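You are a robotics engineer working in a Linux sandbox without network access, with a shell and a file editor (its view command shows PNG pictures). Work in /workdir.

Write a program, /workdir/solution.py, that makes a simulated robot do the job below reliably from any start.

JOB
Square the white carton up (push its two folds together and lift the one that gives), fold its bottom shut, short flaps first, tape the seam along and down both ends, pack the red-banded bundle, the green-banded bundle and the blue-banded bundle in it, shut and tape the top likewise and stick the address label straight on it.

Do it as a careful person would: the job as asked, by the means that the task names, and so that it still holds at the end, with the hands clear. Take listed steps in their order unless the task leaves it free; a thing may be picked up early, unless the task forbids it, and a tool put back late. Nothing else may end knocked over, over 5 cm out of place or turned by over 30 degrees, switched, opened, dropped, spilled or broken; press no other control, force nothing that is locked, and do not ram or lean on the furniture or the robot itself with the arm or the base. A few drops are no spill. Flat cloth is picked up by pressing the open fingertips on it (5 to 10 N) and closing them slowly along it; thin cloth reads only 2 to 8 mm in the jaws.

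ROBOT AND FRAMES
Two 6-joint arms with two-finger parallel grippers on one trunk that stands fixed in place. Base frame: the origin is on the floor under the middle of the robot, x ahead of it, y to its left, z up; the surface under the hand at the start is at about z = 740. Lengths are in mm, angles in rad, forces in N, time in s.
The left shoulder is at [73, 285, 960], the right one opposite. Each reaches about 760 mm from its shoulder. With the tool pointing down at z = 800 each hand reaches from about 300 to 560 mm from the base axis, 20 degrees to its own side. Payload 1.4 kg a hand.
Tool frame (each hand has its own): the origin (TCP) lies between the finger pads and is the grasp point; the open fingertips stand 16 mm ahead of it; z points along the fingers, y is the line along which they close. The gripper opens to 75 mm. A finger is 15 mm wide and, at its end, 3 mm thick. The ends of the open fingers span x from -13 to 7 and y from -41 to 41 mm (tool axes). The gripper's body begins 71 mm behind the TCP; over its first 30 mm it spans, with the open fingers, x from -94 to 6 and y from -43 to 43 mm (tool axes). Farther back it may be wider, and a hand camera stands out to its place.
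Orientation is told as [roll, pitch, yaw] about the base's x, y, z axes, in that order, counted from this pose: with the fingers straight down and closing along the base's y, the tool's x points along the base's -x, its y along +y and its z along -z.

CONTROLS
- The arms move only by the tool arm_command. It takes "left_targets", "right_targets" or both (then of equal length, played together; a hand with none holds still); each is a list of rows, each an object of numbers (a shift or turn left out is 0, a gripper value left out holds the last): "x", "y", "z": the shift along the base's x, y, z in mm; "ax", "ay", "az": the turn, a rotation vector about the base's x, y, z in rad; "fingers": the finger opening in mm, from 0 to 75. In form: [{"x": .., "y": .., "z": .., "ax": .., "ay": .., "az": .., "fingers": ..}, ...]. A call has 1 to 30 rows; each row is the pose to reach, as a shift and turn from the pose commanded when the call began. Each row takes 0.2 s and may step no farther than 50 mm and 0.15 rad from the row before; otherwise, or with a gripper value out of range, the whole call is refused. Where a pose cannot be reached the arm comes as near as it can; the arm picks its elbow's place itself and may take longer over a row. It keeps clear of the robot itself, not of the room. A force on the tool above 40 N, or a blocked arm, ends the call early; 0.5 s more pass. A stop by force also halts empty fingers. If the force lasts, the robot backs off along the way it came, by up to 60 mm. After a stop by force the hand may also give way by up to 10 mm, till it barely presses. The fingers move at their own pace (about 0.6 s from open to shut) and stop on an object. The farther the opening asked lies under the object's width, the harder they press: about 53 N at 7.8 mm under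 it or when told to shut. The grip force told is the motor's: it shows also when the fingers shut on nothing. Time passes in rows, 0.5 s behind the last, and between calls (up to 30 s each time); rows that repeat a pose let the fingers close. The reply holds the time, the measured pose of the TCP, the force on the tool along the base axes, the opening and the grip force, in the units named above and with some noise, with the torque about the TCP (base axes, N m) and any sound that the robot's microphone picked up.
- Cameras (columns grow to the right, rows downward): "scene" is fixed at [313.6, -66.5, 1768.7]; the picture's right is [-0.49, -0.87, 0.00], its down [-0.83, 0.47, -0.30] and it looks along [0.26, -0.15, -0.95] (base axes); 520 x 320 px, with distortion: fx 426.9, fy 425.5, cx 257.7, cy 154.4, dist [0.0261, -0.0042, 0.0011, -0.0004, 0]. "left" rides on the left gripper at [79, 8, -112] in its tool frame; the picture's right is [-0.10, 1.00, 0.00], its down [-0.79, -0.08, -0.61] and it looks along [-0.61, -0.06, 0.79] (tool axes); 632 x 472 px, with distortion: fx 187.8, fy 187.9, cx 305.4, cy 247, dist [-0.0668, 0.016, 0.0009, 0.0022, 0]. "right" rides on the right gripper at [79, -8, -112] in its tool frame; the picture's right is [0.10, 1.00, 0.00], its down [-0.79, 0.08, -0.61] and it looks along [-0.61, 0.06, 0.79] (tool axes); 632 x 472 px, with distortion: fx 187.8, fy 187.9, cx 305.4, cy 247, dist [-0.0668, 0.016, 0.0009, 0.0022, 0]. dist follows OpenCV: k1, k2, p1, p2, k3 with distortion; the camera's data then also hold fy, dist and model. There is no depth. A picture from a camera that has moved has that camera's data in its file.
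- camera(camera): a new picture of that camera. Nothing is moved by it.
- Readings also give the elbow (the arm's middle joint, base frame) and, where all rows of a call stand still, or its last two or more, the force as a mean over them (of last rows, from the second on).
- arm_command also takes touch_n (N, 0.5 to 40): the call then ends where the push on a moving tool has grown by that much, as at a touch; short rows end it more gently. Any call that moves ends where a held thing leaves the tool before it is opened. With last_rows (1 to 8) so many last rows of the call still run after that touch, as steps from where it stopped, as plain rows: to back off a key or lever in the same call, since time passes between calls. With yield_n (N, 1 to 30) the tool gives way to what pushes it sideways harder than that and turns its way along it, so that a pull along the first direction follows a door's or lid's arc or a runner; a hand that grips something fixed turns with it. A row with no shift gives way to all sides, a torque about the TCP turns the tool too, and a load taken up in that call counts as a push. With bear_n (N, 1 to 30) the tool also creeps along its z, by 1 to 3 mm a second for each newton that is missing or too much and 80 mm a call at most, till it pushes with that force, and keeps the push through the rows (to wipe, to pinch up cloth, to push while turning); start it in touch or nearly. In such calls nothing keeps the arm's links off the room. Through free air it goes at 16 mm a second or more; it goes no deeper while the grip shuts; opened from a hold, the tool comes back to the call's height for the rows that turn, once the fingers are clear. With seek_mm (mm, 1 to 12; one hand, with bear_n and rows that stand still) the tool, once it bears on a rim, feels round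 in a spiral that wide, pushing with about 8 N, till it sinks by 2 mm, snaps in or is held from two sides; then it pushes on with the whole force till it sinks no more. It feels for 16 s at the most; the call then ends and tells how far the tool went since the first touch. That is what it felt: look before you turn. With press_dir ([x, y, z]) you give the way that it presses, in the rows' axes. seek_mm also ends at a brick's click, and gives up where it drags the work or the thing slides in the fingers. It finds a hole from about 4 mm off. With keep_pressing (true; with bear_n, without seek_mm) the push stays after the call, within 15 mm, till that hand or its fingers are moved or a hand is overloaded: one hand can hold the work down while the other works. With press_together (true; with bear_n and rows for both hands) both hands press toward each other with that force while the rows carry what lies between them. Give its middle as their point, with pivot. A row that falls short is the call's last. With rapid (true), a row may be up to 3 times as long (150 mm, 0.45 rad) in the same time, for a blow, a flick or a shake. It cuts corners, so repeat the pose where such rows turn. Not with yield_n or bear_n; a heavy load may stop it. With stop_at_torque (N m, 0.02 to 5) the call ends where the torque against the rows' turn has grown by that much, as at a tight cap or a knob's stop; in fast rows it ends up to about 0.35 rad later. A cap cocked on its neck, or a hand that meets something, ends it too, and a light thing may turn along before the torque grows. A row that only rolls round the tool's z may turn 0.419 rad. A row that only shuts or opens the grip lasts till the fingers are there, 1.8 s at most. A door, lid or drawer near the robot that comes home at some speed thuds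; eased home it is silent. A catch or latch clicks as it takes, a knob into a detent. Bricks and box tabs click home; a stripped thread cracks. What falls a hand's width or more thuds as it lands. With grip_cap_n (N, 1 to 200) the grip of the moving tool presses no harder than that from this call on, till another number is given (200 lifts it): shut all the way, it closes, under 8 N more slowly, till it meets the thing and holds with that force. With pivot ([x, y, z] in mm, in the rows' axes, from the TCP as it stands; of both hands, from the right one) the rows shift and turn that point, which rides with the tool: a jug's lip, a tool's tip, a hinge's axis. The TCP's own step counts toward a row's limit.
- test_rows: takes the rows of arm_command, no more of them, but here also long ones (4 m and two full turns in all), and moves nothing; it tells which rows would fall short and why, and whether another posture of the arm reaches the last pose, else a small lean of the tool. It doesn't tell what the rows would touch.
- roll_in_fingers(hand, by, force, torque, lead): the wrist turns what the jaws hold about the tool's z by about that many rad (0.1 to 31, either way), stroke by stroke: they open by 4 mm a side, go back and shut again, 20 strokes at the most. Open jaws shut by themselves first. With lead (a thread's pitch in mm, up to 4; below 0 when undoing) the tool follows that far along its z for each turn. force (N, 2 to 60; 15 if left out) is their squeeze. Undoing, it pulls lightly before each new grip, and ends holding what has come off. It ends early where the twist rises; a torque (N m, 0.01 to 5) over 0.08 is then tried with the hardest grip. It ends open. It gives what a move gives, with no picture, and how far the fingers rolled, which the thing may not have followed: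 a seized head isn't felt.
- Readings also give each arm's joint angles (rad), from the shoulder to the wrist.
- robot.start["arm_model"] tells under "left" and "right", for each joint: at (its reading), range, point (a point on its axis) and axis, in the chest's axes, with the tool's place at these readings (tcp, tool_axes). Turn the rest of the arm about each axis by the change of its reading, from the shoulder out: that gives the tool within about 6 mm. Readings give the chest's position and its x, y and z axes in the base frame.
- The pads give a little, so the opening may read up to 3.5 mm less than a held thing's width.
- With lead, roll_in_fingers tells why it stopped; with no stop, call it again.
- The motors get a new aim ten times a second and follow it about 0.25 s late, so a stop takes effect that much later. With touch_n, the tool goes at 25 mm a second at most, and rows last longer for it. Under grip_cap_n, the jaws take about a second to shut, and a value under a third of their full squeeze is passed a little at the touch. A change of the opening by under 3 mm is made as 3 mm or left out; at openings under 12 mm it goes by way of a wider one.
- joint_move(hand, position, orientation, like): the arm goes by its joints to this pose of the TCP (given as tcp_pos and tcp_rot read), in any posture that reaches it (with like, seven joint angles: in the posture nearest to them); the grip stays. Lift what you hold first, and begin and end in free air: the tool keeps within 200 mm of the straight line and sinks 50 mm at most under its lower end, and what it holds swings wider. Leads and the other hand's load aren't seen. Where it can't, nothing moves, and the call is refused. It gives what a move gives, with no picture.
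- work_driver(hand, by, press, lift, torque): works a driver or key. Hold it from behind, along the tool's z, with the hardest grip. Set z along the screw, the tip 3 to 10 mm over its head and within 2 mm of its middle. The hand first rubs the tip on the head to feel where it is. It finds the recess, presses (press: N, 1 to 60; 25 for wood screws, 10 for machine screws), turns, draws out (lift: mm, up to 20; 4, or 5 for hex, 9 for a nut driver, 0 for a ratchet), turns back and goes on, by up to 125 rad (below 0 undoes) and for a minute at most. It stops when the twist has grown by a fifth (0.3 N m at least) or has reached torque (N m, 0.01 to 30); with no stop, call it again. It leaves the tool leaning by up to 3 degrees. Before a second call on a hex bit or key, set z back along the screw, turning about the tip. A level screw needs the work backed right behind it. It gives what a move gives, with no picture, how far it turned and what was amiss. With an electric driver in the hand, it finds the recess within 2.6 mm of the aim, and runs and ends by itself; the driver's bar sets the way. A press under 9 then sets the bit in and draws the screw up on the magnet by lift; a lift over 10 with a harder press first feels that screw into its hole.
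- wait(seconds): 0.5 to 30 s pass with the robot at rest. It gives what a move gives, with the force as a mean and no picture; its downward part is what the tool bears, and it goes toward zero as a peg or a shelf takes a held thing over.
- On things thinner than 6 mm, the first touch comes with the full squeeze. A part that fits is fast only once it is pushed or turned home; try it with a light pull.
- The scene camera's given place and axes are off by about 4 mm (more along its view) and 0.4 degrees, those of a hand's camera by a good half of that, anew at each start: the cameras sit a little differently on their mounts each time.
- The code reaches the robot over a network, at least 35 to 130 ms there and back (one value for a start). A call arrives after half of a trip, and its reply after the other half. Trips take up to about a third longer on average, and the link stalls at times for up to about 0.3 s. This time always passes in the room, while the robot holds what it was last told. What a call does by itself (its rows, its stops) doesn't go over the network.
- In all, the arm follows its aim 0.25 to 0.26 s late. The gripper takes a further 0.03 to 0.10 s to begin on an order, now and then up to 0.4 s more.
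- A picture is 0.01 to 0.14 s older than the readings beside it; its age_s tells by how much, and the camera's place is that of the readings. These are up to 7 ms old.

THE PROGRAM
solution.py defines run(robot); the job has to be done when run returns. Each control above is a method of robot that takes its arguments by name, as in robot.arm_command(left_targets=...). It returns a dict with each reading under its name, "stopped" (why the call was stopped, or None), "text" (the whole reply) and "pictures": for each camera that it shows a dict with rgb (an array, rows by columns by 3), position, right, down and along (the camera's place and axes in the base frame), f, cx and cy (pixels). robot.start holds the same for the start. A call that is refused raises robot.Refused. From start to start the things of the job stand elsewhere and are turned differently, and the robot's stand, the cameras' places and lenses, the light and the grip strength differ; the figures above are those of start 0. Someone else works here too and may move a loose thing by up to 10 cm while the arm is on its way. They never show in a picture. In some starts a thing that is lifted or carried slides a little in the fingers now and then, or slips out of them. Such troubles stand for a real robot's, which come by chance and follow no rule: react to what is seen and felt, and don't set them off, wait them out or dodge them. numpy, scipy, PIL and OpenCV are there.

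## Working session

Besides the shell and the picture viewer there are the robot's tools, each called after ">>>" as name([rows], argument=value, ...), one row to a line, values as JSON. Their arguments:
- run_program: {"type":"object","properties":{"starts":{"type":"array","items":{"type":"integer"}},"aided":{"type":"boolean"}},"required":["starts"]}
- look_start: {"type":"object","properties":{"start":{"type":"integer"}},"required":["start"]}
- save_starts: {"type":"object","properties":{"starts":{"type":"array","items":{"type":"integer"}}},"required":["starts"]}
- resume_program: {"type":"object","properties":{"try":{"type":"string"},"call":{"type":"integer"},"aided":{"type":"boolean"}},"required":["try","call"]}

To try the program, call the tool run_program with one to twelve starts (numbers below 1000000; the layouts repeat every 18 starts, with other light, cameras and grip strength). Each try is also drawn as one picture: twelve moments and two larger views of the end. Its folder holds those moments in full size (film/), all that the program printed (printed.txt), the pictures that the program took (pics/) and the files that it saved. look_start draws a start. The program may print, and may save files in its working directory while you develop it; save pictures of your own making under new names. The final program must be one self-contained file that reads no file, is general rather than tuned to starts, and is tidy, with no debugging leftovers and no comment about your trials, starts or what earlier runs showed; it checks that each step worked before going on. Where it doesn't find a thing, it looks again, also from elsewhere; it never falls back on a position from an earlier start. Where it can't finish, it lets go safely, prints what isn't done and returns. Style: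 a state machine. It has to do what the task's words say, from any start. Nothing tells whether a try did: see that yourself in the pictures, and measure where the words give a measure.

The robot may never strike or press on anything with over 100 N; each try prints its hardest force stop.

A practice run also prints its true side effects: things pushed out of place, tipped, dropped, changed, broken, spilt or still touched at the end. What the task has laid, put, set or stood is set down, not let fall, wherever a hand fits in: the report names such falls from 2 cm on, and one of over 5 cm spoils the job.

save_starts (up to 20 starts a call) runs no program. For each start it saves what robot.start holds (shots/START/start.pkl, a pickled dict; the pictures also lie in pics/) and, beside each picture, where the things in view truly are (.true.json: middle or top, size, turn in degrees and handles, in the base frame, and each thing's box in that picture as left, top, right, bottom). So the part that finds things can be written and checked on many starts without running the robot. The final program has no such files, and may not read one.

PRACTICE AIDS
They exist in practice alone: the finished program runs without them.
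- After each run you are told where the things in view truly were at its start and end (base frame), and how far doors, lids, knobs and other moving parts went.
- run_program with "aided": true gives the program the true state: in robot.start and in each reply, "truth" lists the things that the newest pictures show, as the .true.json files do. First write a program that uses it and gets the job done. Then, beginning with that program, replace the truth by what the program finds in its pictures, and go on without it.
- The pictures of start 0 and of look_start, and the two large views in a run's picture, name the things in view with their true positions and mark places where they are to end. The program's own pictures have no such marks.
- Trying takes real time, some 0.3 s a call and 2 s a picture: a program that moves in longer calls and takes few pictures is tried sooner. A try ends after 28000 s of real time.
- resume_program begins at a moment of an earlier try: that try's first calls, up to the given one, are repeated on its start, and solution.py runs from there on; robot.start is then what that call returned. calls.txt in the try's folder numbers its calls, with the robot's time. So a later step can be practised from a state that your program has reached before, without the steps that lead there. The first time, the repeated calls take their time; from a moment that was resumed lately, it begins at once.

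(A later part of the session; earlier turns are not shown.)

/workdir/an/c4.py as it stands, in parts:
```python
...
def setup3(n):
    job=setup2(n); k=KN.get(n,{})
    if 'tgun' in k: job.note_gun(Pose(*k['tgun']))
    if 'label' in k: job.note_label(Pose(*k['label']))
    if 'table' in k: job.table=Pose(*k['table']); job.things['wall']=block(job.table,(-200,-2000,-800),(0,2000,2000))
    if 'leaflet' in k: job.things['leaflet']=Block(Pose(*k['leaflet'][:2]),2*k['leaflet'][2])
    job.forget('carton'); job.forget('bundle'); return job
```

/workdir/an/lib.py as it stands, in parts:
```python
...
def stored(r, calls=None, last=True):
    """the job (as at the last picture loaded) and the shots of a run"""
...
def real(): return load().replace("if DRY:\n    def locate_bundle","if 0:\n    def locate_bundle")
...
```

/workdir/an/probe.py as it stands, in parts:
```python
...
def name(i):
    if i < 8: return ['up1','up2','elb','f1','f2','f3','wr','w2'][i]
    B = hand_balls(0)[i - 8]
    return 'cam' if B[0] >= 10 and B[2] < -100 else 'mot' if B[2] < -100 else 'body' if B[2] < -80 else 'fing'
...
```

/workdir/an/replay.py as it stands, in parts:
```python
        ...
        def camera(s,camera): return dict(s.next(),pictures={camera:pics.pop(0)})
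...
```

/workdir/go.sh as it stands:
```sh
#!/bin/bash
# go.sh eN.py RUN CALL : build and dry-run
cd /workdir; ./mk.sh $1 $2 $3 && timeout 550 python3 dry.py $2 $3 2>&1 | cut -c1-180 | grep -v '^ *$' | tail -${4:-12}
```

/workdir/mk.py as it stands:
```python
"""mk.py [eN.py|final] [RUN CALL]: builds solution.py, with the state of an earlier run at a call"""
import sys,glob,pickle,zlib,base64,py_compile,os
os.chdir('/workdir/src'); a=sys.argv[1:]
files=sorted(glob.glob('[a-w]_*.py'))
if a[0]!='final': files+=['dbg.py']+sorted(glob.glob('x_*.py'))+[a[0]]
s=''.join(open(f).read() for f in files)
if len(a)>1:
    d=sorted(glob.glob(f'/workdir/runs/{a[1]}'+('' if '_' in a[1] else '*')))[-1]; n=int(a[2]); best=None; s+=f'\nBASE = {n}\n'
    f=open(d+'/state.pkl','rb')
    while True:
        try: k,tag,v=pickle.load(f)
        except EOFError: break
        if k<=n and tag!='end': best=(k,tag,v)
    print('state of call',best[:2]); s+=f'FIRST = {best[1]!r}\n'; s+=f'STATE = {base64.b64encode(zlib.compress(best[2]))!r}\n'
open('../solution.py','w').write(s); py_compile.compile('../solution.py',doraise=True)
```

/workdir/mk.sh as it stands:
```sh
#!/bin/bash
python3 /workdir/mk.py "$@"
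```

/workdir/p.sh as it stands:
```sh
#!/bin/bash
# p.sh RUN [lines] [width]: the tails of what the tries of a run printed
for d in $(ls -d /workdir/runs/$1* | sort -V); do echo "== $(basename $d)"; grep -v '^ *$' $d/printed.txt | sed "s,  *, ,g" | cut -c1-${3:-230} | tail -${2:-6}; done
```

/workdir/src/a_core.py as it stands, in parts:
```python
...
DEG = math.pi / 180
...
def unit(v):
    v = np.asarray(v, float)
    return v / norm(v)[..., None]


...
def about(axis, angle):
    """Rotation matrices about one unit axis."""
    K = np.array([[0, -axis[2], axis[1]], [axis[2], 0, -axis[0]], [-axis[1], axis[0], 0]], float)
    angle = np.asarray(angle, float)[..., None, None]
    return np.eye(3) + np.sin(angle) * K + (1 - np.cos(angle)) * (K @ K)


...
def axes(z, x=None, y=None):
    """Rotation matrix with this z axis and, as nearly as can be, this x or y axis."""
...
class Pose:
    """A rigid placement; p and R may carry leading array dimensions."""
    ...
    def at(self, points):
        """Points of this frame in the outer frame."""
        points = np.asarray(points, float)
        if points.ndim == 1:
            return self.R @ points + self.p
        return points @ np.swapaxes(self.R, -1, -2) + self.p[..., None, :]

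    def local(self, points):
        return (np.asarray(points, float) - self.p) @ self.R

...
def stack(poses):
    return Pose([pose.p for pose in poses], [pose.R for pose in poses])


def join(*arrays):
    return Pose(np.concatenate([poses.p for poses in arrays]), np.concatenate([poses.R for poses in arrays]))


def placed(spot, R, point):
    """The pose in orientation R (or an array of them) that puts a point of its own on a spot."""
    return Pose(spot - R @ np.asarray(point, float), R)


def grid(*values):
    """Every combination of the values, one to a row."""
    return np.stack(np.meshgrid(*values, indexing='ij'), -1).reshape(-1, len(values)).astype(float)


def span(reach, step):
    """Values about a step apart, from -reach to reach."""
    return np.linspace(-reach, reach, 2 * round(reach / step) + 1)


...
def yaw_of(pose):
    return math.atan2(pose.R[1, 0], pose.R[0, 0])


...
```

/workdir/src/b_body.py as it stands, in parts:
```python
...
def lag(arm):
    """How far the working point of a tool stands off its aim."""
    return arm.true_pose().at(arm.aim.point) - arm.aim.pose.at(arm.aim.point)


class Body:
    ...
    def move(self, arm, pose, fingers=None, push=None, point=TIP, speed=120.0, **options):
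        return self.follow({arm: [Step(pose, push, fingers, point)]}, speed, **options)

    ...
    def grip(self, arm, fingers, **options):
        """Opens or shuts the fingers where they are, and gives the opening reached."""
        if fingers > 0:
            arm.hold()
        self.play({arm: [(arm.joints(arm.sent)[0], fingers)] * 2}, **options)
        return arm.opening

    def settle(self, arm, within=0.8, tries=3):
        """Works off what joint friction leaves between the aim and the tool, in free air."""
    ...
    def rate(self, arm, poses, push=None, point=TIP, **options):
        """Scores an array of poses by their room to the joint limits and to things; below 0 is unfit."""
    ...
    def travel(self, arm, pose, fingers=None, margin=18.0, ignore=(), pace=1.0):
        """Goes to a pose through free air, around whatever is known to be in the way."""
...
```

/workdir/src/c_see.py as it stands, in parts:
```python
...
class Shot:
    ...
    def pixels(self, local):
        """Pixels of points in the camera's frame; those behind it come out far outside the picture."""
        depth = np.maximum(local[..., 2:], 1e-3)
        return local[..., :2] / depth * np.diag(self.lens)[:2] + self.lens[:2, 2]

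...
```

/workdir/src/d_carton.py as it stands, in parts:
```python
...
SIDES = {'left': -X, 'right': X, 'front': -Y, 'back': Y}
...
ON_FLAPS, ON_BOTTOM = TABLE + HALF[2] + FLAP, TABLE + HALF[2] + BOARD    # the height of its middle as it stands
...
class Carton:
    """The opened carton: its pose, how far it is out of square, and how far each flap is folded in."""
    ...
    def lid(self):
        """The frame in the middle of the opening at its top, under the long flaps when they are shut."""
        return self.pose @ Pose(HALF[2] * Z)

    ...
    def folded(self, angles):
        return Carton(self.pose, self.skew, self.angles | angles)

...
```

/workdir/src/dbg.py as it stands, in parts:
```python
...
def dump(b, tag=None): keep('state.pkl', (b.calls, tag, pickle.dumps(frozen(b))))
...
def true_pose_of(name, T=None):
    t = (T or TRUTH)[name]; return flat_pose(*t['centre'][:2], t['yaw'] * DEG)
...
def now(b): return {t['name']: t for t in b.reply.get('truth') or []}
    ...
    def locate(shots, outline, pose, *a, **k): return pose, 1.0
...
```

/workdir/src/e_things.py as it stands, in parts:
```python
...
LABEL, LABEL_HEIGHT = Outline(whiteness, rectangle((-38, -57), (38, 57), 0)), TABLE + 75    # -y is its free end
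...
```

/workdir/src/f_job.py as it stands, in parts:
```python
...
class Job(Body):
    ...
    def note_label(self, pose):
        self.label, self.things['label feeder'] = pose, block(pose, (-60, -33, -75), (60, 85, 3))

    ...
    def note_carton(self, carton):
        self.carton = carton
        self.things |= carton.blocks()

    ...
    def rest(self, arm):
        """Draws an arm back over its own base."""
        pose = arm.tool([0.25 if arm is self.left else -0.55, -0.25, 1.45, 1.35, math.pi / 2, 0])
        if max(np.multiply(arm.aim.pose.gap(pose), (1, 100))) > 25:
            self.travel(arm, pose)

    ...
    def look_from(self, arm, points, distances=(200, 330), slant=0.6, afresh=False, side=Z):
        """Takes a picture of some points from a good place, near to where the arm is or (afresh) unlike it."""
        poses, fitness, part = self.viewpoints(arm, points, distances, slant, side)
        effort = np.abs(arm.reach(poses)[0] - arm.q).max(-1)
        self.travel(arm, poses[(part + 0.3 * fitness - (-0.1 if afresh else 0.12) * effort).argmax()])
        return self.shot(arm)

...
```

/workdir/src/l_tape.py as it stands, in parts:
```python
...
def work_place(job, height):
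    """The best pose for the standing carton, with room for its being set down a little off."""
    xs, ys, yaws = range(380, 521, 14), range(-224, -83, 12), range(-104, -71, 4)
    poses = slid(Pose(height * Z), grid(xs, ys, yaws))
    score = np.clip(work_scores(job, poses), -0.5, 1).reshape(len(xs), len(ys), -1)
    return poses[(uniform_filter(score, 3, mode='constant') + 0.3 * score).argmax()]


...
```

```bash
cd /workdir && cat > an/j1.py <<'EOF'
exec(open('/workdir/an/c4.py').read())
def label_grip(heading,pitch,up):
    h=heading*DEG; d=about(Z,h)@Y*math.cos(pitch*DEG)-Z*math.sin(pitch*DEG)
    return placed([30*math.sin(h),-45-4*abs(math.sin(h)),0],axes(d,y=up*Z),[-3,0,14])
H=np.arange(-105,106,15)
for n in range(18):
    job=setup3(n); L=true_pose_of('address label') ; L.p[2]=LABEL_HEIGHT; job.note_label(L)
    W=work_place(job,ON_BOTTOM); K=Carton(W).folded({(s,e):math.pi/2 for s in SIDES for e in(1,-1)}); job.note_carton(K)
    print(n,np.round(L.p[:2]),round(yaw_of(L)/DEG),'carton',np.round(W.p[:2]))
    for arm in job.arms:
        row=''
        for h in H:
            G=stack([label_grip(h,p,u) for p in (5,15,25,35) for u in(1,-1)])
            s=np.minimum(*(job.rate(arm,L@G@Pose(-b*Z),opening=20,touching=True,ignore=('arm','label')) for b in (0,35)))
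            t=np.max([job.rate(arm,K.lid@Pose([0,y,12],about(Z,a*DEG))@G,opening=10,touching=True,ignore=('arm',)) for y in(-34,34) for a in (90,-90)],0)
            m=np.minimum(s,t); row+=' '+(f'{m.max():.1f}/{(5,15,25,35)[m.argmax()//2]:<2}' if m.max()>0.1 else f'({s.max():.1f}) ' if s.max()>0.1 else '  .   ')
        print('  ',arm.name[0],row)
EOF
python3 an/j1.py
```

```text
0 [ 766. -201.] -109 carton [ 506. -152.]
   l    .      .      .      .      .      .      .      .      .      .      .      .      .      .      .   
   r    .      .      .      .      .      .      .    (0.7)  (0.3)  0.3/35 (0.6)  (0.7)    .      .      .   
1 [763. -82.] -155 carton [ 506. -128.]
   l    .      .      .      .      .      .      .      .      .      .      .      .      .      .      .   
   r    .      .      .      .      .      .      .      .      .      .      .    (0.3)  0.6/35 0.8/35 0.7/35
2 [667. -33.] -127 carton [ 506. -164.]
   l    .      .      .      .      .      .      .      .    0.8/35 0.7/35   .      .      .      .      .   
   r    .      .      .      .      .      .      .      .      .    0.7/35   .      .      .      .      .   
3 [ 632. -172.] -129 carton [ 478. -176.]
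   l    .      .      .      .      .    (0.1)    .      .      .      .      .      .      .      .      .   
   r    .      .      .      .      .      .      .      .      .      .      .      .      .      .      .   
4 [ 689. -204.] -125 carton [ 506. -176.]
   l    .      .      .      .      .      .      .      .      .      .      .      .      .      .      .   
   r    .      .      .      .      .      .      .      .      .      .      .      .      .      .      .   
5 [679.  99.] -129 carton [ 436. -164.]
   l    .      .      .      .      .      .      .      .    0.5/25 1.0/35 1.0/25 1.0/25 1.0/25   .      .   
   r    .      .      .      .      .      .      .      .      .    (1.0)  0.4/15 1.0/35 1.0/25 1.0/25 1.0/25
6 [ 590. -110.] -135 carton [ 478. -200.]
   l    .      .      .      .      .      .    0.1/35 1.0/35 0.6/35 0.4/35   .      .      .      .      .   
   r    .      .      .      .      .      .      .      .    0.3/35 0.4/35   .      .      .      .      .   
7 [ 709. -129.] -126 carton [ 506. -128.]
   l    .      .      .      .      .      .      .    0.4/35   .      .      .      .      .      .      .   
   r    .      .      .      .      .      .      .      .      .      .      .      .      .      .      .   
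8 [ 660. -149.] -109 carton [ 408. -224.]
   l    .      .      .      .      .    (1.0)  0.7/35 0.7/35 0.1/35   .      .      .      .      .      .   
   r    .      .      .      .      .      .    (0.7)  (0.7)  0.2/35 (0.3)  (0.5)  (0.5)    .      .      .   
9 [735. -76.] -134 carton [ 506. -128.]
   l    .      .      .      .      .      .      .      .    0.7/35 0.3/35   .      .      .      .      .   
   r    .      .      .      .      .      .      .      .      .      .      .      .      .    0.3/35   .   
10 [ 645. -217.] -109 carton [ 464. -152.]
   l    .      .      .      .      .      .      .      .      .      .      .      .      .      .      .   
   r    .      .      .      .      .      .      .      .      .      .      .      .    (0.9)  1.0/35   .   
11 [ 725. -115.] -141 carton [ 506. -128.]
   l    .      .      .      .      .      .    (0.5)    .      .    0.3/35   .      .      .      .      .   
   r    .      .      .      .      .      .      .      .      .      .      .      .      .      .    0.3/35
12 [ 741. -181.] -140 carton [ 506. -152.]
   l    .      .      .      .      .      .      .      .      .      .      .      .      .      .      .   
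   r    .      .      .      .      .      .      .      .      .    0.4/35   .      .      .      .    0.4/35
13 [ 667. -176.] -138 carton [ 506. -164.]
   l    .      .      .      .      .      .      .      .      .      .      .      .      .      .      .   
   r    .      .      .      .      .      .      .      .      .      .      .      .      .      .      .   
14 [ 590. -110.] -135 carton [ 436. -176.]
   l    .      .      .      .      .      .    1.0/35 0.8/35 0.4/35   .      .      .      .      .      .   
   r    .      .      .      .      .      .      .      .    (0.4)    .      .      .      .      .      .   
15 [ 626. -145.] -135 carton [ 450. -176.]
   l    .      .      .      .      .      .    0.9/35 0.3/35   .      .      .      .      .      .      .   
   r    .      .      .      .      .      .      .      .      .      .      .      .      .      .      .   
16 [ 680. -128.] -164 carton [ 506. -164.]
   l    .      .      .      .      .      .      .      .      .    0.7/35   .      .      .      .      .   
   r    .      .      .      .      .      .      .      .      .      .      .      .      .      .      .   
17 [ 773. -175.] -120 carton [ 506. -152.]
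   l    .      .      .      .      .      .      .      .      .      .      .      .      .      .      .   
   r    .      .      .      .      .      .      .      .    (0.7)  0.5/35 0.3/35 (0.5)  0.6/35   .      .   
```

```bash
cd /workdir && cat > src/x_label.py <<'EOF'
def label_grip(heading, pitch, up, depth=12):
    h = heading * DEG; d = about(Z, h) @ Y * math.cos(pitch * DEG) - Z * math.sin(pitch * DEG)
    return placed([30 * math.sin(h), -57 + depth - 4 * abs(math.sin(h)), 0], axes(d, y=up * Z), [-3, 0, 14])
def ltruth(job, tag=''):
    T = now(job); print(f'[{job.calls}]', tag, *[f"{n[:7]} {np.array(t['centre'])} {t['yaw']:.0f}/{t.get('tilt')}" for n, t in T.items() if 'label' in n],
        *[a.name[0] + ' ' + ','.join(f'{v:.0f}' for v in lag(a)) + ' F' + ','.join(f'{v:.0f}' for v in a.force) + f' o{a.opening:.1f}' for a in job.arms])
def watch(job, tag=''):
    for a in job.arms: job.shot(a)
    ltruth(job, tag)
EOF
cat > src/e7.py <<'EOF'
def main(job):
    L, R = job.arms
    sheet = job.things['leaflet'].pose
    for x, y in ((-90, -50), (90, -50)):
        job.look_from(R, sheet.at(grid(span(70, 35), span(60, 30), [20]) + [x, y, 0]), (130, 190), 0.85, side=sheet.R[:, 2])
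    job.rest(R)
    shot = job.look_from(L, job.label.at(LABEL.points), (130, 200), 0.7)
    pose, part = locate([shot], LABEL, job.label, 30, 10, 6, rise=4); print(part, pose.p, yaw_of(pose) / DEG, job.label.p); ltruth(job)
    job.note_label(pose)
    G = stack([label_grip(h, 35, u) for h in (0, -10, 10) for u in (1, -1)])
    s = job.rate(L, pose @ G, opening=20, touching=True, ignore=('arm', 'label')); print(s); G = G[(s - np.arange(6) / 50).argmax()]
    P = pose @ G
    job.travel(L, P @ Pose(-45 * Z), 20); job.settle(L, 1.5)
    job.look_from(R, pose.at(grid(span(38, 38), (-75, -57, -30, 0), (0, -10))), (150, 230), 0.9, side=unit(pose.R[:, 0] + 0.5 * Z))
    watch(job, 'before')
    job.move(L, P, speed=40); job.settle(L, 1.5); watch(job, 'at')
    job.grip(L, 0); watch(job, 'shut'); dump(job, 'pinched')
    for k in range(1, 7):
        job.move(L, P + pose.R @ [0, -12 * k, 10 * k], speed=40); watch(job, k)
    dump(job, 'lifted')
EOF
./go.sh e7.py 105 744 30 | cut -c1-120 | head -8
```

```text
state of call (744, 'take_label')
[759] at address [ 590. -110.  815.] -135/0 label f [ 609. -128.  777.] -135/0 l 0,0,0 F1,-0,0 o20.0 r 0,0,0 F-2,4,-1 o4
HEARD 760 snap
HEARD 761 snap
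HEARD 762 snap
[762] shut address [ 590. -110.  815.] -135/0 label f [ 609. -128.  777.] -135/0 l 0,0,0 F1,-0,0 o2.5 r 0,0,0 F-2,4,-1 o
HEARD 763 snap
HEARD 764 snap
```

>>> resume_program(try="105_start6", call=744, aided=true)

```text
start 6: the program ran to its end; ended at 1441 s after 41 calls; force stops 0; side effects: none; picture: runs/106_start6/film.png
truly, at the start (base frame, mm): red-banded bundle middle [506.0, -210.0, 757.0], turned -76.0 degrees; white carton inside top [280.0, -216.0, 818.0], turned -135.0 degrees; green-banded bundle middle [407.0, -18.0, 757.0], turned 102.0 degrees; blue-banded bundle middle [508.0, 81.0, 757.0], turned -119.0 degrees; address label middle [590.0, -110.0, 815.0], turned -135.0 degrees; white carton front top flap middle [374.0, -310.0, 742.0], turned to 0.0 degrees (shut 90.0, open 0.0); white carton back top flap middle [268.0, -416.0, 751.0], turned to 0.0 degrees (shut 90.0, open 0.0); white carton left top flap middle [396.0, -283.0, 748.0], turned to 0.0 degrees (shut 90.0, open 0.0); white carton back wall middle [205.0, -354.0, 751.0], turned to 178.0 degrees (shut 90.0, open 0.0); white carton left wall middle [336.0, -223.0, 748.0], turned to 2.0 degrees (shut 90.0, open 0.0); carton leaflet middle [505.0, -547.0, 873.0], turned -135.0 degrees; white carton left bottom flap middle [276.0, -163.0, 748.0], turned to 0.0 degrees (shut 90.0, open 0.0); white carton front bottom flap middle [248.0, -185.0, 742.0], turned to 0.0 degrees (shut 90.0, open 0.0); white carton back bottom flap middle [142.0, -291.0, 751.0], turned to 0.0 degrees (shut 90.0, open 0.0); red tape gun middle [30.0, -548.0, 769.0], turned -35.0 degrees; label feeder middle [609.0, -128.0, 777.0], turned -135.0 degrees
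truly, at the end (base frame, mm): white carton middle [355.0, -233.0, 792.0], turned 94.0 degrees; address label middle [590.0, -110.0, 815.0], turned -135.0 degrees; white carton right wall middle [425.0, -119.0, 792.0], turned to 92.2 degrees (shut 90.0, open 0.0); white carton right top flap middle [426.0, -157.0, 839.0], turned to 89.7 degrees (shut 90.0, open 0.0); white carton back top flap middle [471.0, -231.0, 843.0], turned to 90.0 degrees (shut 90.0, open 0.0); label feeder middle [609.0, -128.0, 777.0], turned -135.0 degrees; white carton back wall middle [509.0, -229.0, 792.0], turned to 87.8 degrees (shut 90.0, open 0.0); white carton front top flap middle [393.0, -230.0, 843.0], turned to 90.0 degrees (shut 90.0, open 0.0); carton leaflet middle [505.0, -547.0, 873.0], turned -135.0 degrees
truly, parts that move: white carton front top flap turns from 90 (shut) to 0 (open) degrees: 0 at the start, 0 to 90.1 on the way, 90 at the end; white carton back top flap turns from 90 (shut) to 0 (open) degrees: 0 at the start, 0 to 90.1 on the way, 90 at the end; white carton left top flap turns from 90 (shut) to 0 (open) degrees: 0 at the start, 0 to 89.7 on the way, 89.7 at the end; white carton back wall turns from 90 (shut) to 0 (open) degrees: 178 at the start, 87.8 to 178 on the way, 87.8 at the end; white carton left wall turns from 90 (shut) to 0 (open) degrees: 2 at the start, 2 to 92.2 on the way, 92.2 at the end; white carton left bottom flap turns from 90 (shut) to 0 (open) degrees: 0 at the start, 0 to 0 on the way, 0 at the end; white carton front bottom flap turns from 90 (shut) to 0 (open) degrees: 0 at the start, 0 to 0 on the way, 0 at the end; white carton back bottom flap turns from 90 (shut) to 0 (open) degrees: 0 at the start, 0 to 0 on the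 way, 0 at the end
```

```bash
cd /workdir && ./p.sh 106 14 200; cat > /tmp/a.py <<'EOF'
exec(open('/workdir/an/lib.py').read()); exec(real())
job,S=stored('106'); print([(s.call,s.arm.name[0]) for s in S])
def up(s):
    c=s.camera(); a=np.degrees(np.arctan2(c.R[2,0],-c.R[2,1])); h,w=s.rgb.shape[:2]
    return cv2.warpAffine(s.rgb[...,::-1].copy(),cv2.getRotationMatrix2D((w/2,h/2),a,1),(w,h))
sheet([up(s) for s in S[:3]]+[up(S[5])],2,1.0)
EOF
python3 /tmp/a.py
```

```text
== 106_start6
1.0 [ 591.7 -108.43 812.79] -134.80972518477915 [ 586.54 -111.22 815. ]
[751] address [ 590. -110. 815.] -135/0 label f [ 609. -128. 777.] -135/0 l -1,2,2 F-10,5,-2 o0.0 r -1,1,0 F1,0,-1 o49.9
[1. 1. 0.55 1. 0.25 1. ]
[758] before address [ 590. -110. 815.] -135/0 label f [ 609. -128. 777.] -135/0 l -1,-1,0 F-0,-0,-1 o20.0 r -1,-3,2 F-4,-1,-1 o49.9
[764] at address [ 590. -110. 816.] -135/0 label f [ 609. -128. 777.] -135/0 l 6,-4,13 F-2,1,5 o19.8 r -1,-2,2 F-1,-0,0 o49.9
[767] shut address [ 590. -110. 815.] -135/0 label f [ 609. -128. 777.] -135/0 l 3,-2,3 F-2,1,4 o0.0 r -1,-2,2 F-2,-1,0 o49.9
[770] 1 address [ 590. -110. 815.] -135/0 label f [ 609. -128. 777.] -135/0 l 3,-2,-7 F4,-4,-0 o0.0 r -1,-2,2 F-2,-1,-1 o49.9
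[773] 2 address [ 590. -110. 815.] -135/0 label f [ 609. -128. 777.] -135/0 l -10,6,-35 F2,-2,-3 o0.0 r -1,-2,2 F-1,-0,0 o49.9
[776] 3 address [ 590. -110. 815.] -135/0 label f [ 609. -128. 777.] -135/0 l -9,5,-33 F4,-3,-2 o0.0 r -1,-2,2 F-2,0,0 o49.9
[779] 4 address [ 590. -110. 815.] -135/0 label f [ 609. -128. 777.] -135/0 l -8,6,-31 F1,-1,-3 o0.0 r -1,-2,2 F-2,-1,-1 o49.9
[782] 5 address [ 590. -110. 815.] -135/0 label f [ 609. -128. 777.] -135/0 l -8,6,-30 F2,-1,-1 o0.0 r -1,-2,2 F-2,-1,1 o49.9
[785] 6 address [ 590. -110. 815.] -135/0 label f [ 609. -128. 777.] -135/0 l -8,5,-29 F1,-2,-1 o0.0 r -1,-2,2 F-1,-0,-0 o49.9
end 785
[(746, 'r'), (748, 'r'), (751, 'l'), (756, 'r'), (757, 'l'), (758, 'r'), (763, 'l'), (764, 'r'), (766, 'l'), (767, 'r'), (769, 'l'), (770, 'r'), (772, 'l'), (773, 'r'), (775, 'l'), (776, 'r'), (778, 'l'), (779, 'r'), (781, 'l'), (782, 'r'), (784, 'l'), (785, 'r')]
```

View /workdir/v/a.png

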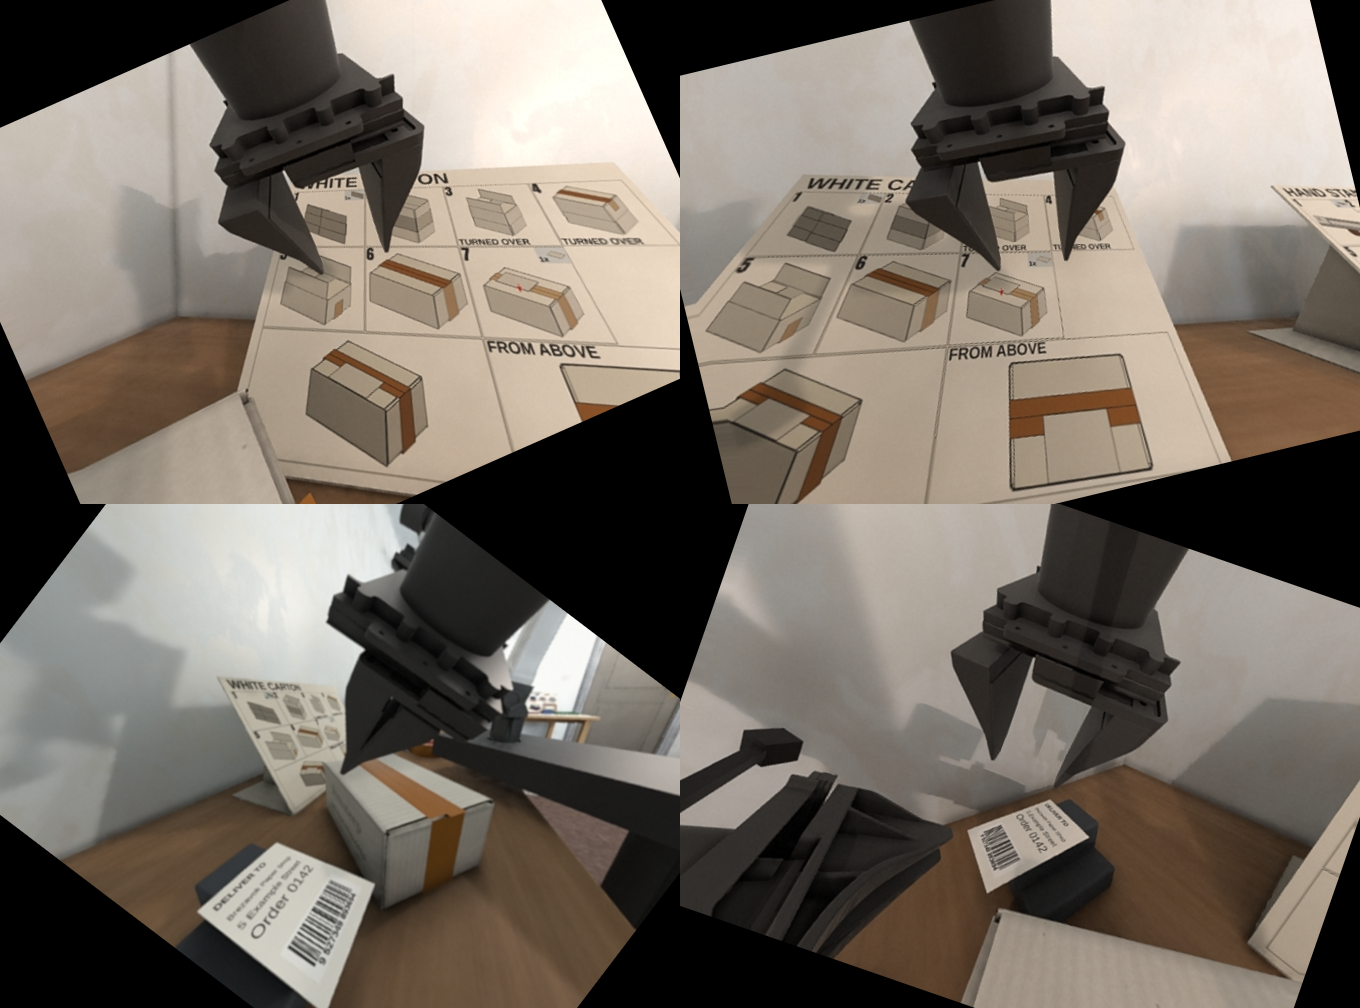

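```bash
cd /workdir && cat >> an/lib.py <<'EOF'
def upright(s, at=None, size=260, zoom=2.0):
    """the picture turned upright, cut round a point of the room"""
    c=s.camera(); h,w=s.rgb.shape[:2]; im=(255*(s.rgb/255.)**0.7).astype(np.uint8)[...,::-1].copy()
    at=c.at([0,0,200]) if at is None else np.asarray(at,float)
    p,q=s.pixels(c.local(np.array([at,at+Z]))); a=np.degrees(np.arctan2(*(q-p)*[1,-1]))
    M=cv2.getRotationMatrix2D(tuple(p),a,zoom); n=int(size*zoom); M[:,2]+=n/2-p
    im=cv2.warpAffine(im,M,(n,n),flags=cv2.INTER_CUBIC); cv2.putText(im,str(s.call)+s.arm.name[0],(8,24),0,0.7,(0,255,255),2); return im
EOF
cat > /tmp/a.py <<'EOF'
exec(open('/workdir/an/lib.py').read()); exec(real())
ims=[]
for c in (758,764,767,757,763,766):
    job,(s,)=stored('106',[c]); ims.append(upright(s,job.label.at([0,-45,0]),150 if s.arm.name=='right' else 230,3 if s.arm.name=='right' else 450/230+1e-3))
sheet(ims,3,1.0)
EOF
python3 /tmp/a.py
```

```text
(no output)
```

View /workdir/v/a.png

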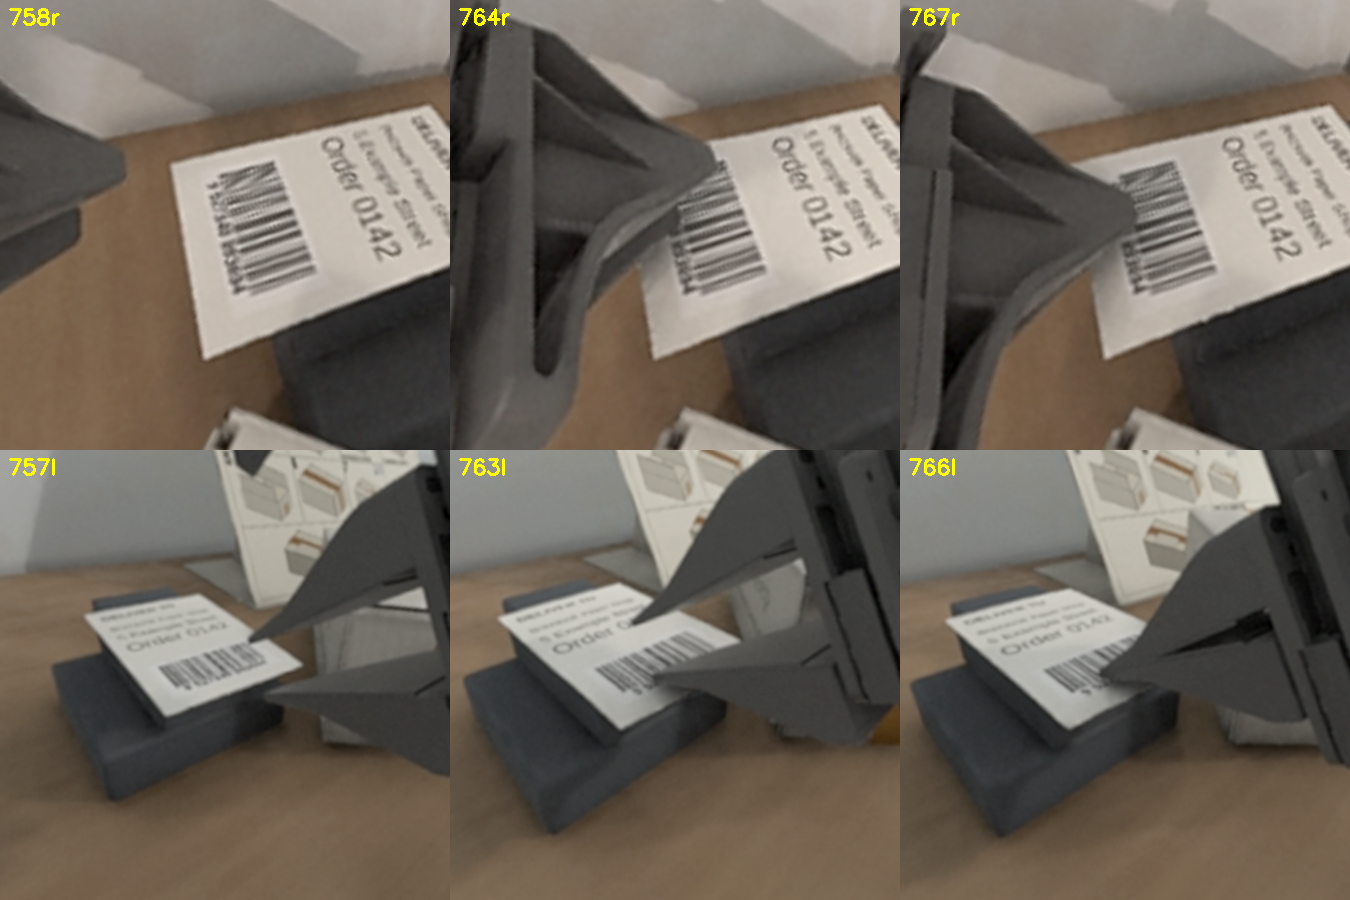

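```bash
cd /workdir && cat > src/e7.py <<'EOF'
def main(job):
    L, R = job.arms
    job.rest(R)
    shot = job.look_from(L, job.label.at(LABEL.points), (130, 200), 0.7)
    pose, part = locate([shot], LABEL, job.label, 30, 10, 6, rise=4); print(part, pose.p, yaw_of(pose) / DEG, job.label.p); ltruth(job)
    job.note_label(pose)
    rows = grid((0, -10, 10), (15, 20, 25), (1, -1)); G = stack([label_grip(*r, 13) for r in rows])
    s = job.rate(L, pose @ G, opening=24, touching=True, ignore=('arm', 'label')); print(s); k = (np.minimum(s, 0.5) - np.abs(rows) @ [0.01, 0.02, 0]).argmax(); G = G[k]; print(rows[k])
    P = pose @ G; back = -pose.R[:, 1]
    job.travel(L, P + 35 * back, 24); job.settle(L, 1)
    job.look_from(R, pose.at(grid(span(38, 38), (-75, -57, -30, 0), (0, -10))), (150, 230), 0.9, side=unit(pose.R[:, 0] + 0.3 * Z))
    watch(job, 'before')
    job.move(L, P, speed=40); watch(job, 'at')
    job.grip(L, 0); watch(job, 'shut'); dump(job, 'pinched')
    for k in range(1, 7):
        job.move(L, P + 13 * k * back + 8 * k * Z, speed=40); watch(job, k)
    dump(job, 'lifted')
EOF
./go.sh e7.py 105 744 50 | grep -v HEARD | cut -c1-120 | head -6
```

```text
state of call (744, 'take_label')
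1.0 [ 586.54 -111.22  815.  ] -135.18771933900877 [ 586.54 -111.22  815.  ]
[747]  address [ 590. -110.  815.] -135/0 label f [ 609. -128.  777.] -135/0 l 0,0,0 F1,-0,0 o0.0 r 0,0,0 F-2,4,-1 o49.9
[1.   1.   1.   1.   1.   1.   0.64 1.   0.67 1.   0.7  1.   0.23 0.94 0.24 0.93 0.23 1.  ]
[ 0. 15.  1.]
[752] before address [ 590. -110.  815.] -135/0 label f [ 609. -128.  777.] -135/0 l 0,0,0 F1,-0,0 o24.0 r 0,0,0 F-2,4,-
```

>>> resume_program(try="105_start6", call=744, aided=true)

```text
start 6: the program ran to its end; ended at 1436 s after 35 calls; force stops 0; side effects: order label is still touched; picture: runs/107_start6/film.png
truly, at the start (base frame, mm): red-banded bundle middle [506.0, -210.0, 757.0], turned -76.0 degrees; white carton inside top [280.0, -216.0, 818.0], turned -135.0 degrees; green-banded bundle middle [407.0, -18.0, 757.0], turned 102.0 degrees; blue-banded bundle middle [508.0, 81.0, 757.0], turned -119.0 degrees; address label middle [590.0, -110.0, 815.0], turned -135.0 degrees; white carton front top flap middle [374.0, -310.0, 742.0], turned to 0.0 degrees (shut 90.0, open 0.0); white carton back top flap middle [268.0, -416.0, 751.0], turned to 0.0 degrees (shut 90.0, open 0.0); white carton left top flap middle [396.0, -283.0, 748.0], turned to 0.0 degrees (shut 90.0, open 0.0); white carton back wall middle [205.0, -354.0, 751.0], turned to 178.0 degrees (shut 90.0, open 0.0); white carton left wall middle [336.0, -223.0, 748.0], turned to 2.0 degrees (shut 90.0, open 0.0); carton leaflet middle [505.0, -547.0, 873.0], turned -135.0 degrees; white carton left bottom flap middle [276.0, -163.0, 748.0], turned to 0.0 degrees (shut 90.0, open 0.0); white carton front bottom flap middle [248.0, -185.0, 742.0], turned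 to 0.0 degrees (shut 90.0, open 0.0); white carton back bottom flap middle [142.0, -291.0, 751.0], turned to 0.0 degrees (shut 90.0, open 0.0); red tape gun middle [30.0, -548.0, 769.0], turned -35.0 degrees; label feeder middle [609.0, -128.0, 777.0], turned -135.0 degrees
truly, at the end (base frame, mm): white carton middle [355.0, -233.0, 792.0], turned 94.0 degrees; address label middle [529.0, -55.0, 837.0], turned -135.0 degrees; white carton right wall middle [425.0, -119.0, 792.0], turned to 92.2 degrees (shut 90.0, open 0.0); label feeder middle [609.0, -128.0, 777.0], turned -135.0 degrees; white carton right top flap middle [426.0, -157.0, 839.0], turned to 89.7 degrees (shut 90.0, open 0.0); white carton back top flap middle [471.0, -231.0, 843.0], turned to 90.0 degrees (shut 90.0, open 0.0); white carton back wall middle [509.0, -229.0, 792.0], turned to 87.8 degrees (shut 90.0, open 0.0); white carton front top flap middle [393.0, -230.0, 843.0], turned to 90.0 degrees (shut 90.0, open 0.0)
truly, parts that move: white carton front top flap turns from 90 (shut) to 0 (open) degrees: 0 at the start, 0 to 90 on the way, 90 at the end; white carton back top flap turns from 90 (shut) to 0 (open) degrees: 0 at the start, 0 to 90 on the way, 90 at the end; white carton left top flap turns from 90 (shut) to 0 (open) degrees: 0 at the start, 0 to 0 on the way, 0 at the end; white carton back wall turns from 90 (shut) to 0 (open) degrees: 178 at the start, 87.8 to 178 on the way, 87.8 at the end; white carton left wall turns from 90 (shut) to 0 (open) degrees: 2 at the start, 2 to 2 on the way, 2 at the end; white carton left bottom flap turns from 90 (shut) to 0 (open) degrees: 0 at the start, 0 to 0 on the way, 0 at the end; white carton front bottom flap turns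 from 90 (shut) to 0 (open) degrees: 0 at the start, 0 to 90 on the way, 90 at the end; white carton back bottom flap turns from 90 (shut) to 0 (open) degrees: 0 at the start, 0 to 0 on the way, 0 at the end
```

```bash
cd /workdir && ./p.sh 107 14 200; ls src an; wc -l src/*.py; cat mk.sh go.sh p.sh
```

```text
== 107_start6
1.0 [ 588.03 -109.85 813.74] -134.9531040025725 [ 586.54 -111.22 815. ]
[747] address [ 590. -110. 815.] -135/0 label f [ 609. -128. 777.] -135/0 l 1,1,6 F-0,-1,0 o0.0 r -1,-1,-1 F-0,-0,0 o49.9
[1. 1. 1. 1. 1. 1. 0.58 1. 0.6 1. 0.63 1. 0.27 0.97 0.27 0.94 0.27 1. ]
[ 0. 15. 1.]
[755] before address [ 590. -110. 815.] -135/0 label f [ 609. -128. 777.] -135/0 l 0,0,-2 F0,-1,-0 o23.9 r -1,-2,1 F0,-0,-1 o49.9
[758] at address [ 590. -110. 815.] -135/0 label f [ 609. -128. 777.] -135/0 l -0,-0,1 F-2,2,1 o23.9 r -1,-2,1 F-2,-1,-0 o49.9
[761] shut address [ 591. -110. 820.] -135/0 label f [ 609. -128. 777.] -135/0 l 2,-2,6 F-1,1,1 o0.0 r -1,-2,1 F-2,-0,0 o49.9
[764] 1 address [ 581. -102. 820.] -135/0 label f [ 609. -128. 777.] -135/0 l 1,-2,-1 F2,-2,-2 o0.0 r -1,-2,1 F-2,-2,0 o49.9
[767] 2 address [570. -93. 821.] -135/2 label f [ 609. -128. 777.] -135/0 l 0,-0,-7 F1,-2,-2 o0.0 r -1,-1,1 F-2,1,0 o49.9
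[770] 3 address [559. -84. 825.] -135/10 label f [ 609. -128. 777.] -135/0 l -1,-1,-7 F1,-1,-3 o0.0 r -1,-1,1 F-1,-2,0 o49.9
[773] 4 address [550. -75. 829.] -135/16 label f [ 609. -128. 777.] -135/0 l 0,-2,-7 F2,-2,-2 o0.0 r -1,-1,1 F-2,-1,-0 o49.9
[776] 5 address [541. -65. 833.] -135/21 label f [ 609. -128. 777.] -135/0 l 1,-2,-6 F1,-1,-2 o0.0 r -1,-1,1 F-2,0,-0 o49.9
[779] 6 address [529. -55. 837.] -135/26 label f [ 609. -128. 777.] -135/0 l -0,-2,-6 F1,-3,-3 o0.0 r -1,-1,1 F-2,-1,-0 o49.9
end 779
an:
b1.py
b2.py
b3.py
blk.py
bund.py
c1.py
c2.py
c3.py
c4.py
c5.py
c6.py
c7.py
c8.py
c9.py
cal1.pkl
cal1.py
cal2.py
cal3.py
d1.py
d2.py
d3.py
d4.py
d5.py
d6.py
ed.py
f1.py
f2.py
f3.py
f4.py
f5.py
f6.py
f7.py
f8.py
f9.py
fr.py
fr2.py
g1.py
g2.py
g3.py
ga.py
h1.py
h2.py
h3.py
h4.py
h5.py
h6.py
h7.py
h8.py
i1.py
i10.py
i11.py
i12.py
i13.py
i14.py
i15.py
i16.py
i17.py
i18.py
i2.py
i3.py
i4.py
i5.py
i6.py
i7.py
i8.py
i9.py
j1.py
known.pkl
lay.py
lg.py
lib.py
maps.py
maps2.py
mast.py
near.py
p1.py
p2.py
p3.py
p4.py
pk.py
probe.pkl
probe.py
probe2.py
probe3.py
replay.py
t1.py
t2.py
t3.py
t4.py
t5.py
t6.py
tables.pkl
thr.py
tri.py
v1.py
v2.py
v3.py
v4.py
v5.py
work.py
work2.py

src:
a_core.py
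b_body.py
c_see.py
d_carton.py
dbg.py
e1.py
e2.py
e3.py
e4.py
e5.py
e6.py
e7.py
e_things.py
f_job.py
g_survey.py
h_bundles.py
i_open.py
j_stand.py
k_shut.py
l_gun.py
l_tape.py
m_flip.py
n_pack.py
w_run.py
x_label.py
   341 src/a_core.py
   315 src/b_body.py
   287 src/c_see.py
   152 src/d_carton.py
   137 src/dbg.py
    16 src/e1.py
     7 src/e2.py
    19 src/e3.py
    10 src/e4.py
    19 src/e5.py
    17 src/e6.py
    17 src/e7.py
    74 src/e_things.py
   105 src/f_job.py
   114 src/g_survey.py
   148 src/h_bundles.py
   118 src/i_open.py
   187 src/j_stand.py
   129 src/k_shut.py
   155 src/l_gun.py
   174 src/l_tape.py
    86 src/m_flip.py
    59 src/n_pack.py
    28 src/w_run.py
     9 src/x_label.py
  2723 total
#!/bin/bash
python3 /workdir/mk.py "$@"
#!/bin/bash
# go.sh eN.py RUN CALL : build and dry-run
cd /workdir; ./mk.sh $1 $2 $3 && timeout 550 python3 dry.py $2 $3 2>&1 | cut -c1-180 | grep -v '^ *$' | tail -${4:-12}
#!/bin/bash
# p.sh RUN [lines] [width]: the tails of what the tries of a run printed
for d in $(ls -d /workdir/runs/$1* | sort -V); do echo "== $(basename $d)"; grep -v '^ *$' $d/printed.txt | sed "s,  *, ,g" | cut -c1-${3:-230} | tail -${2:-6}; done
```

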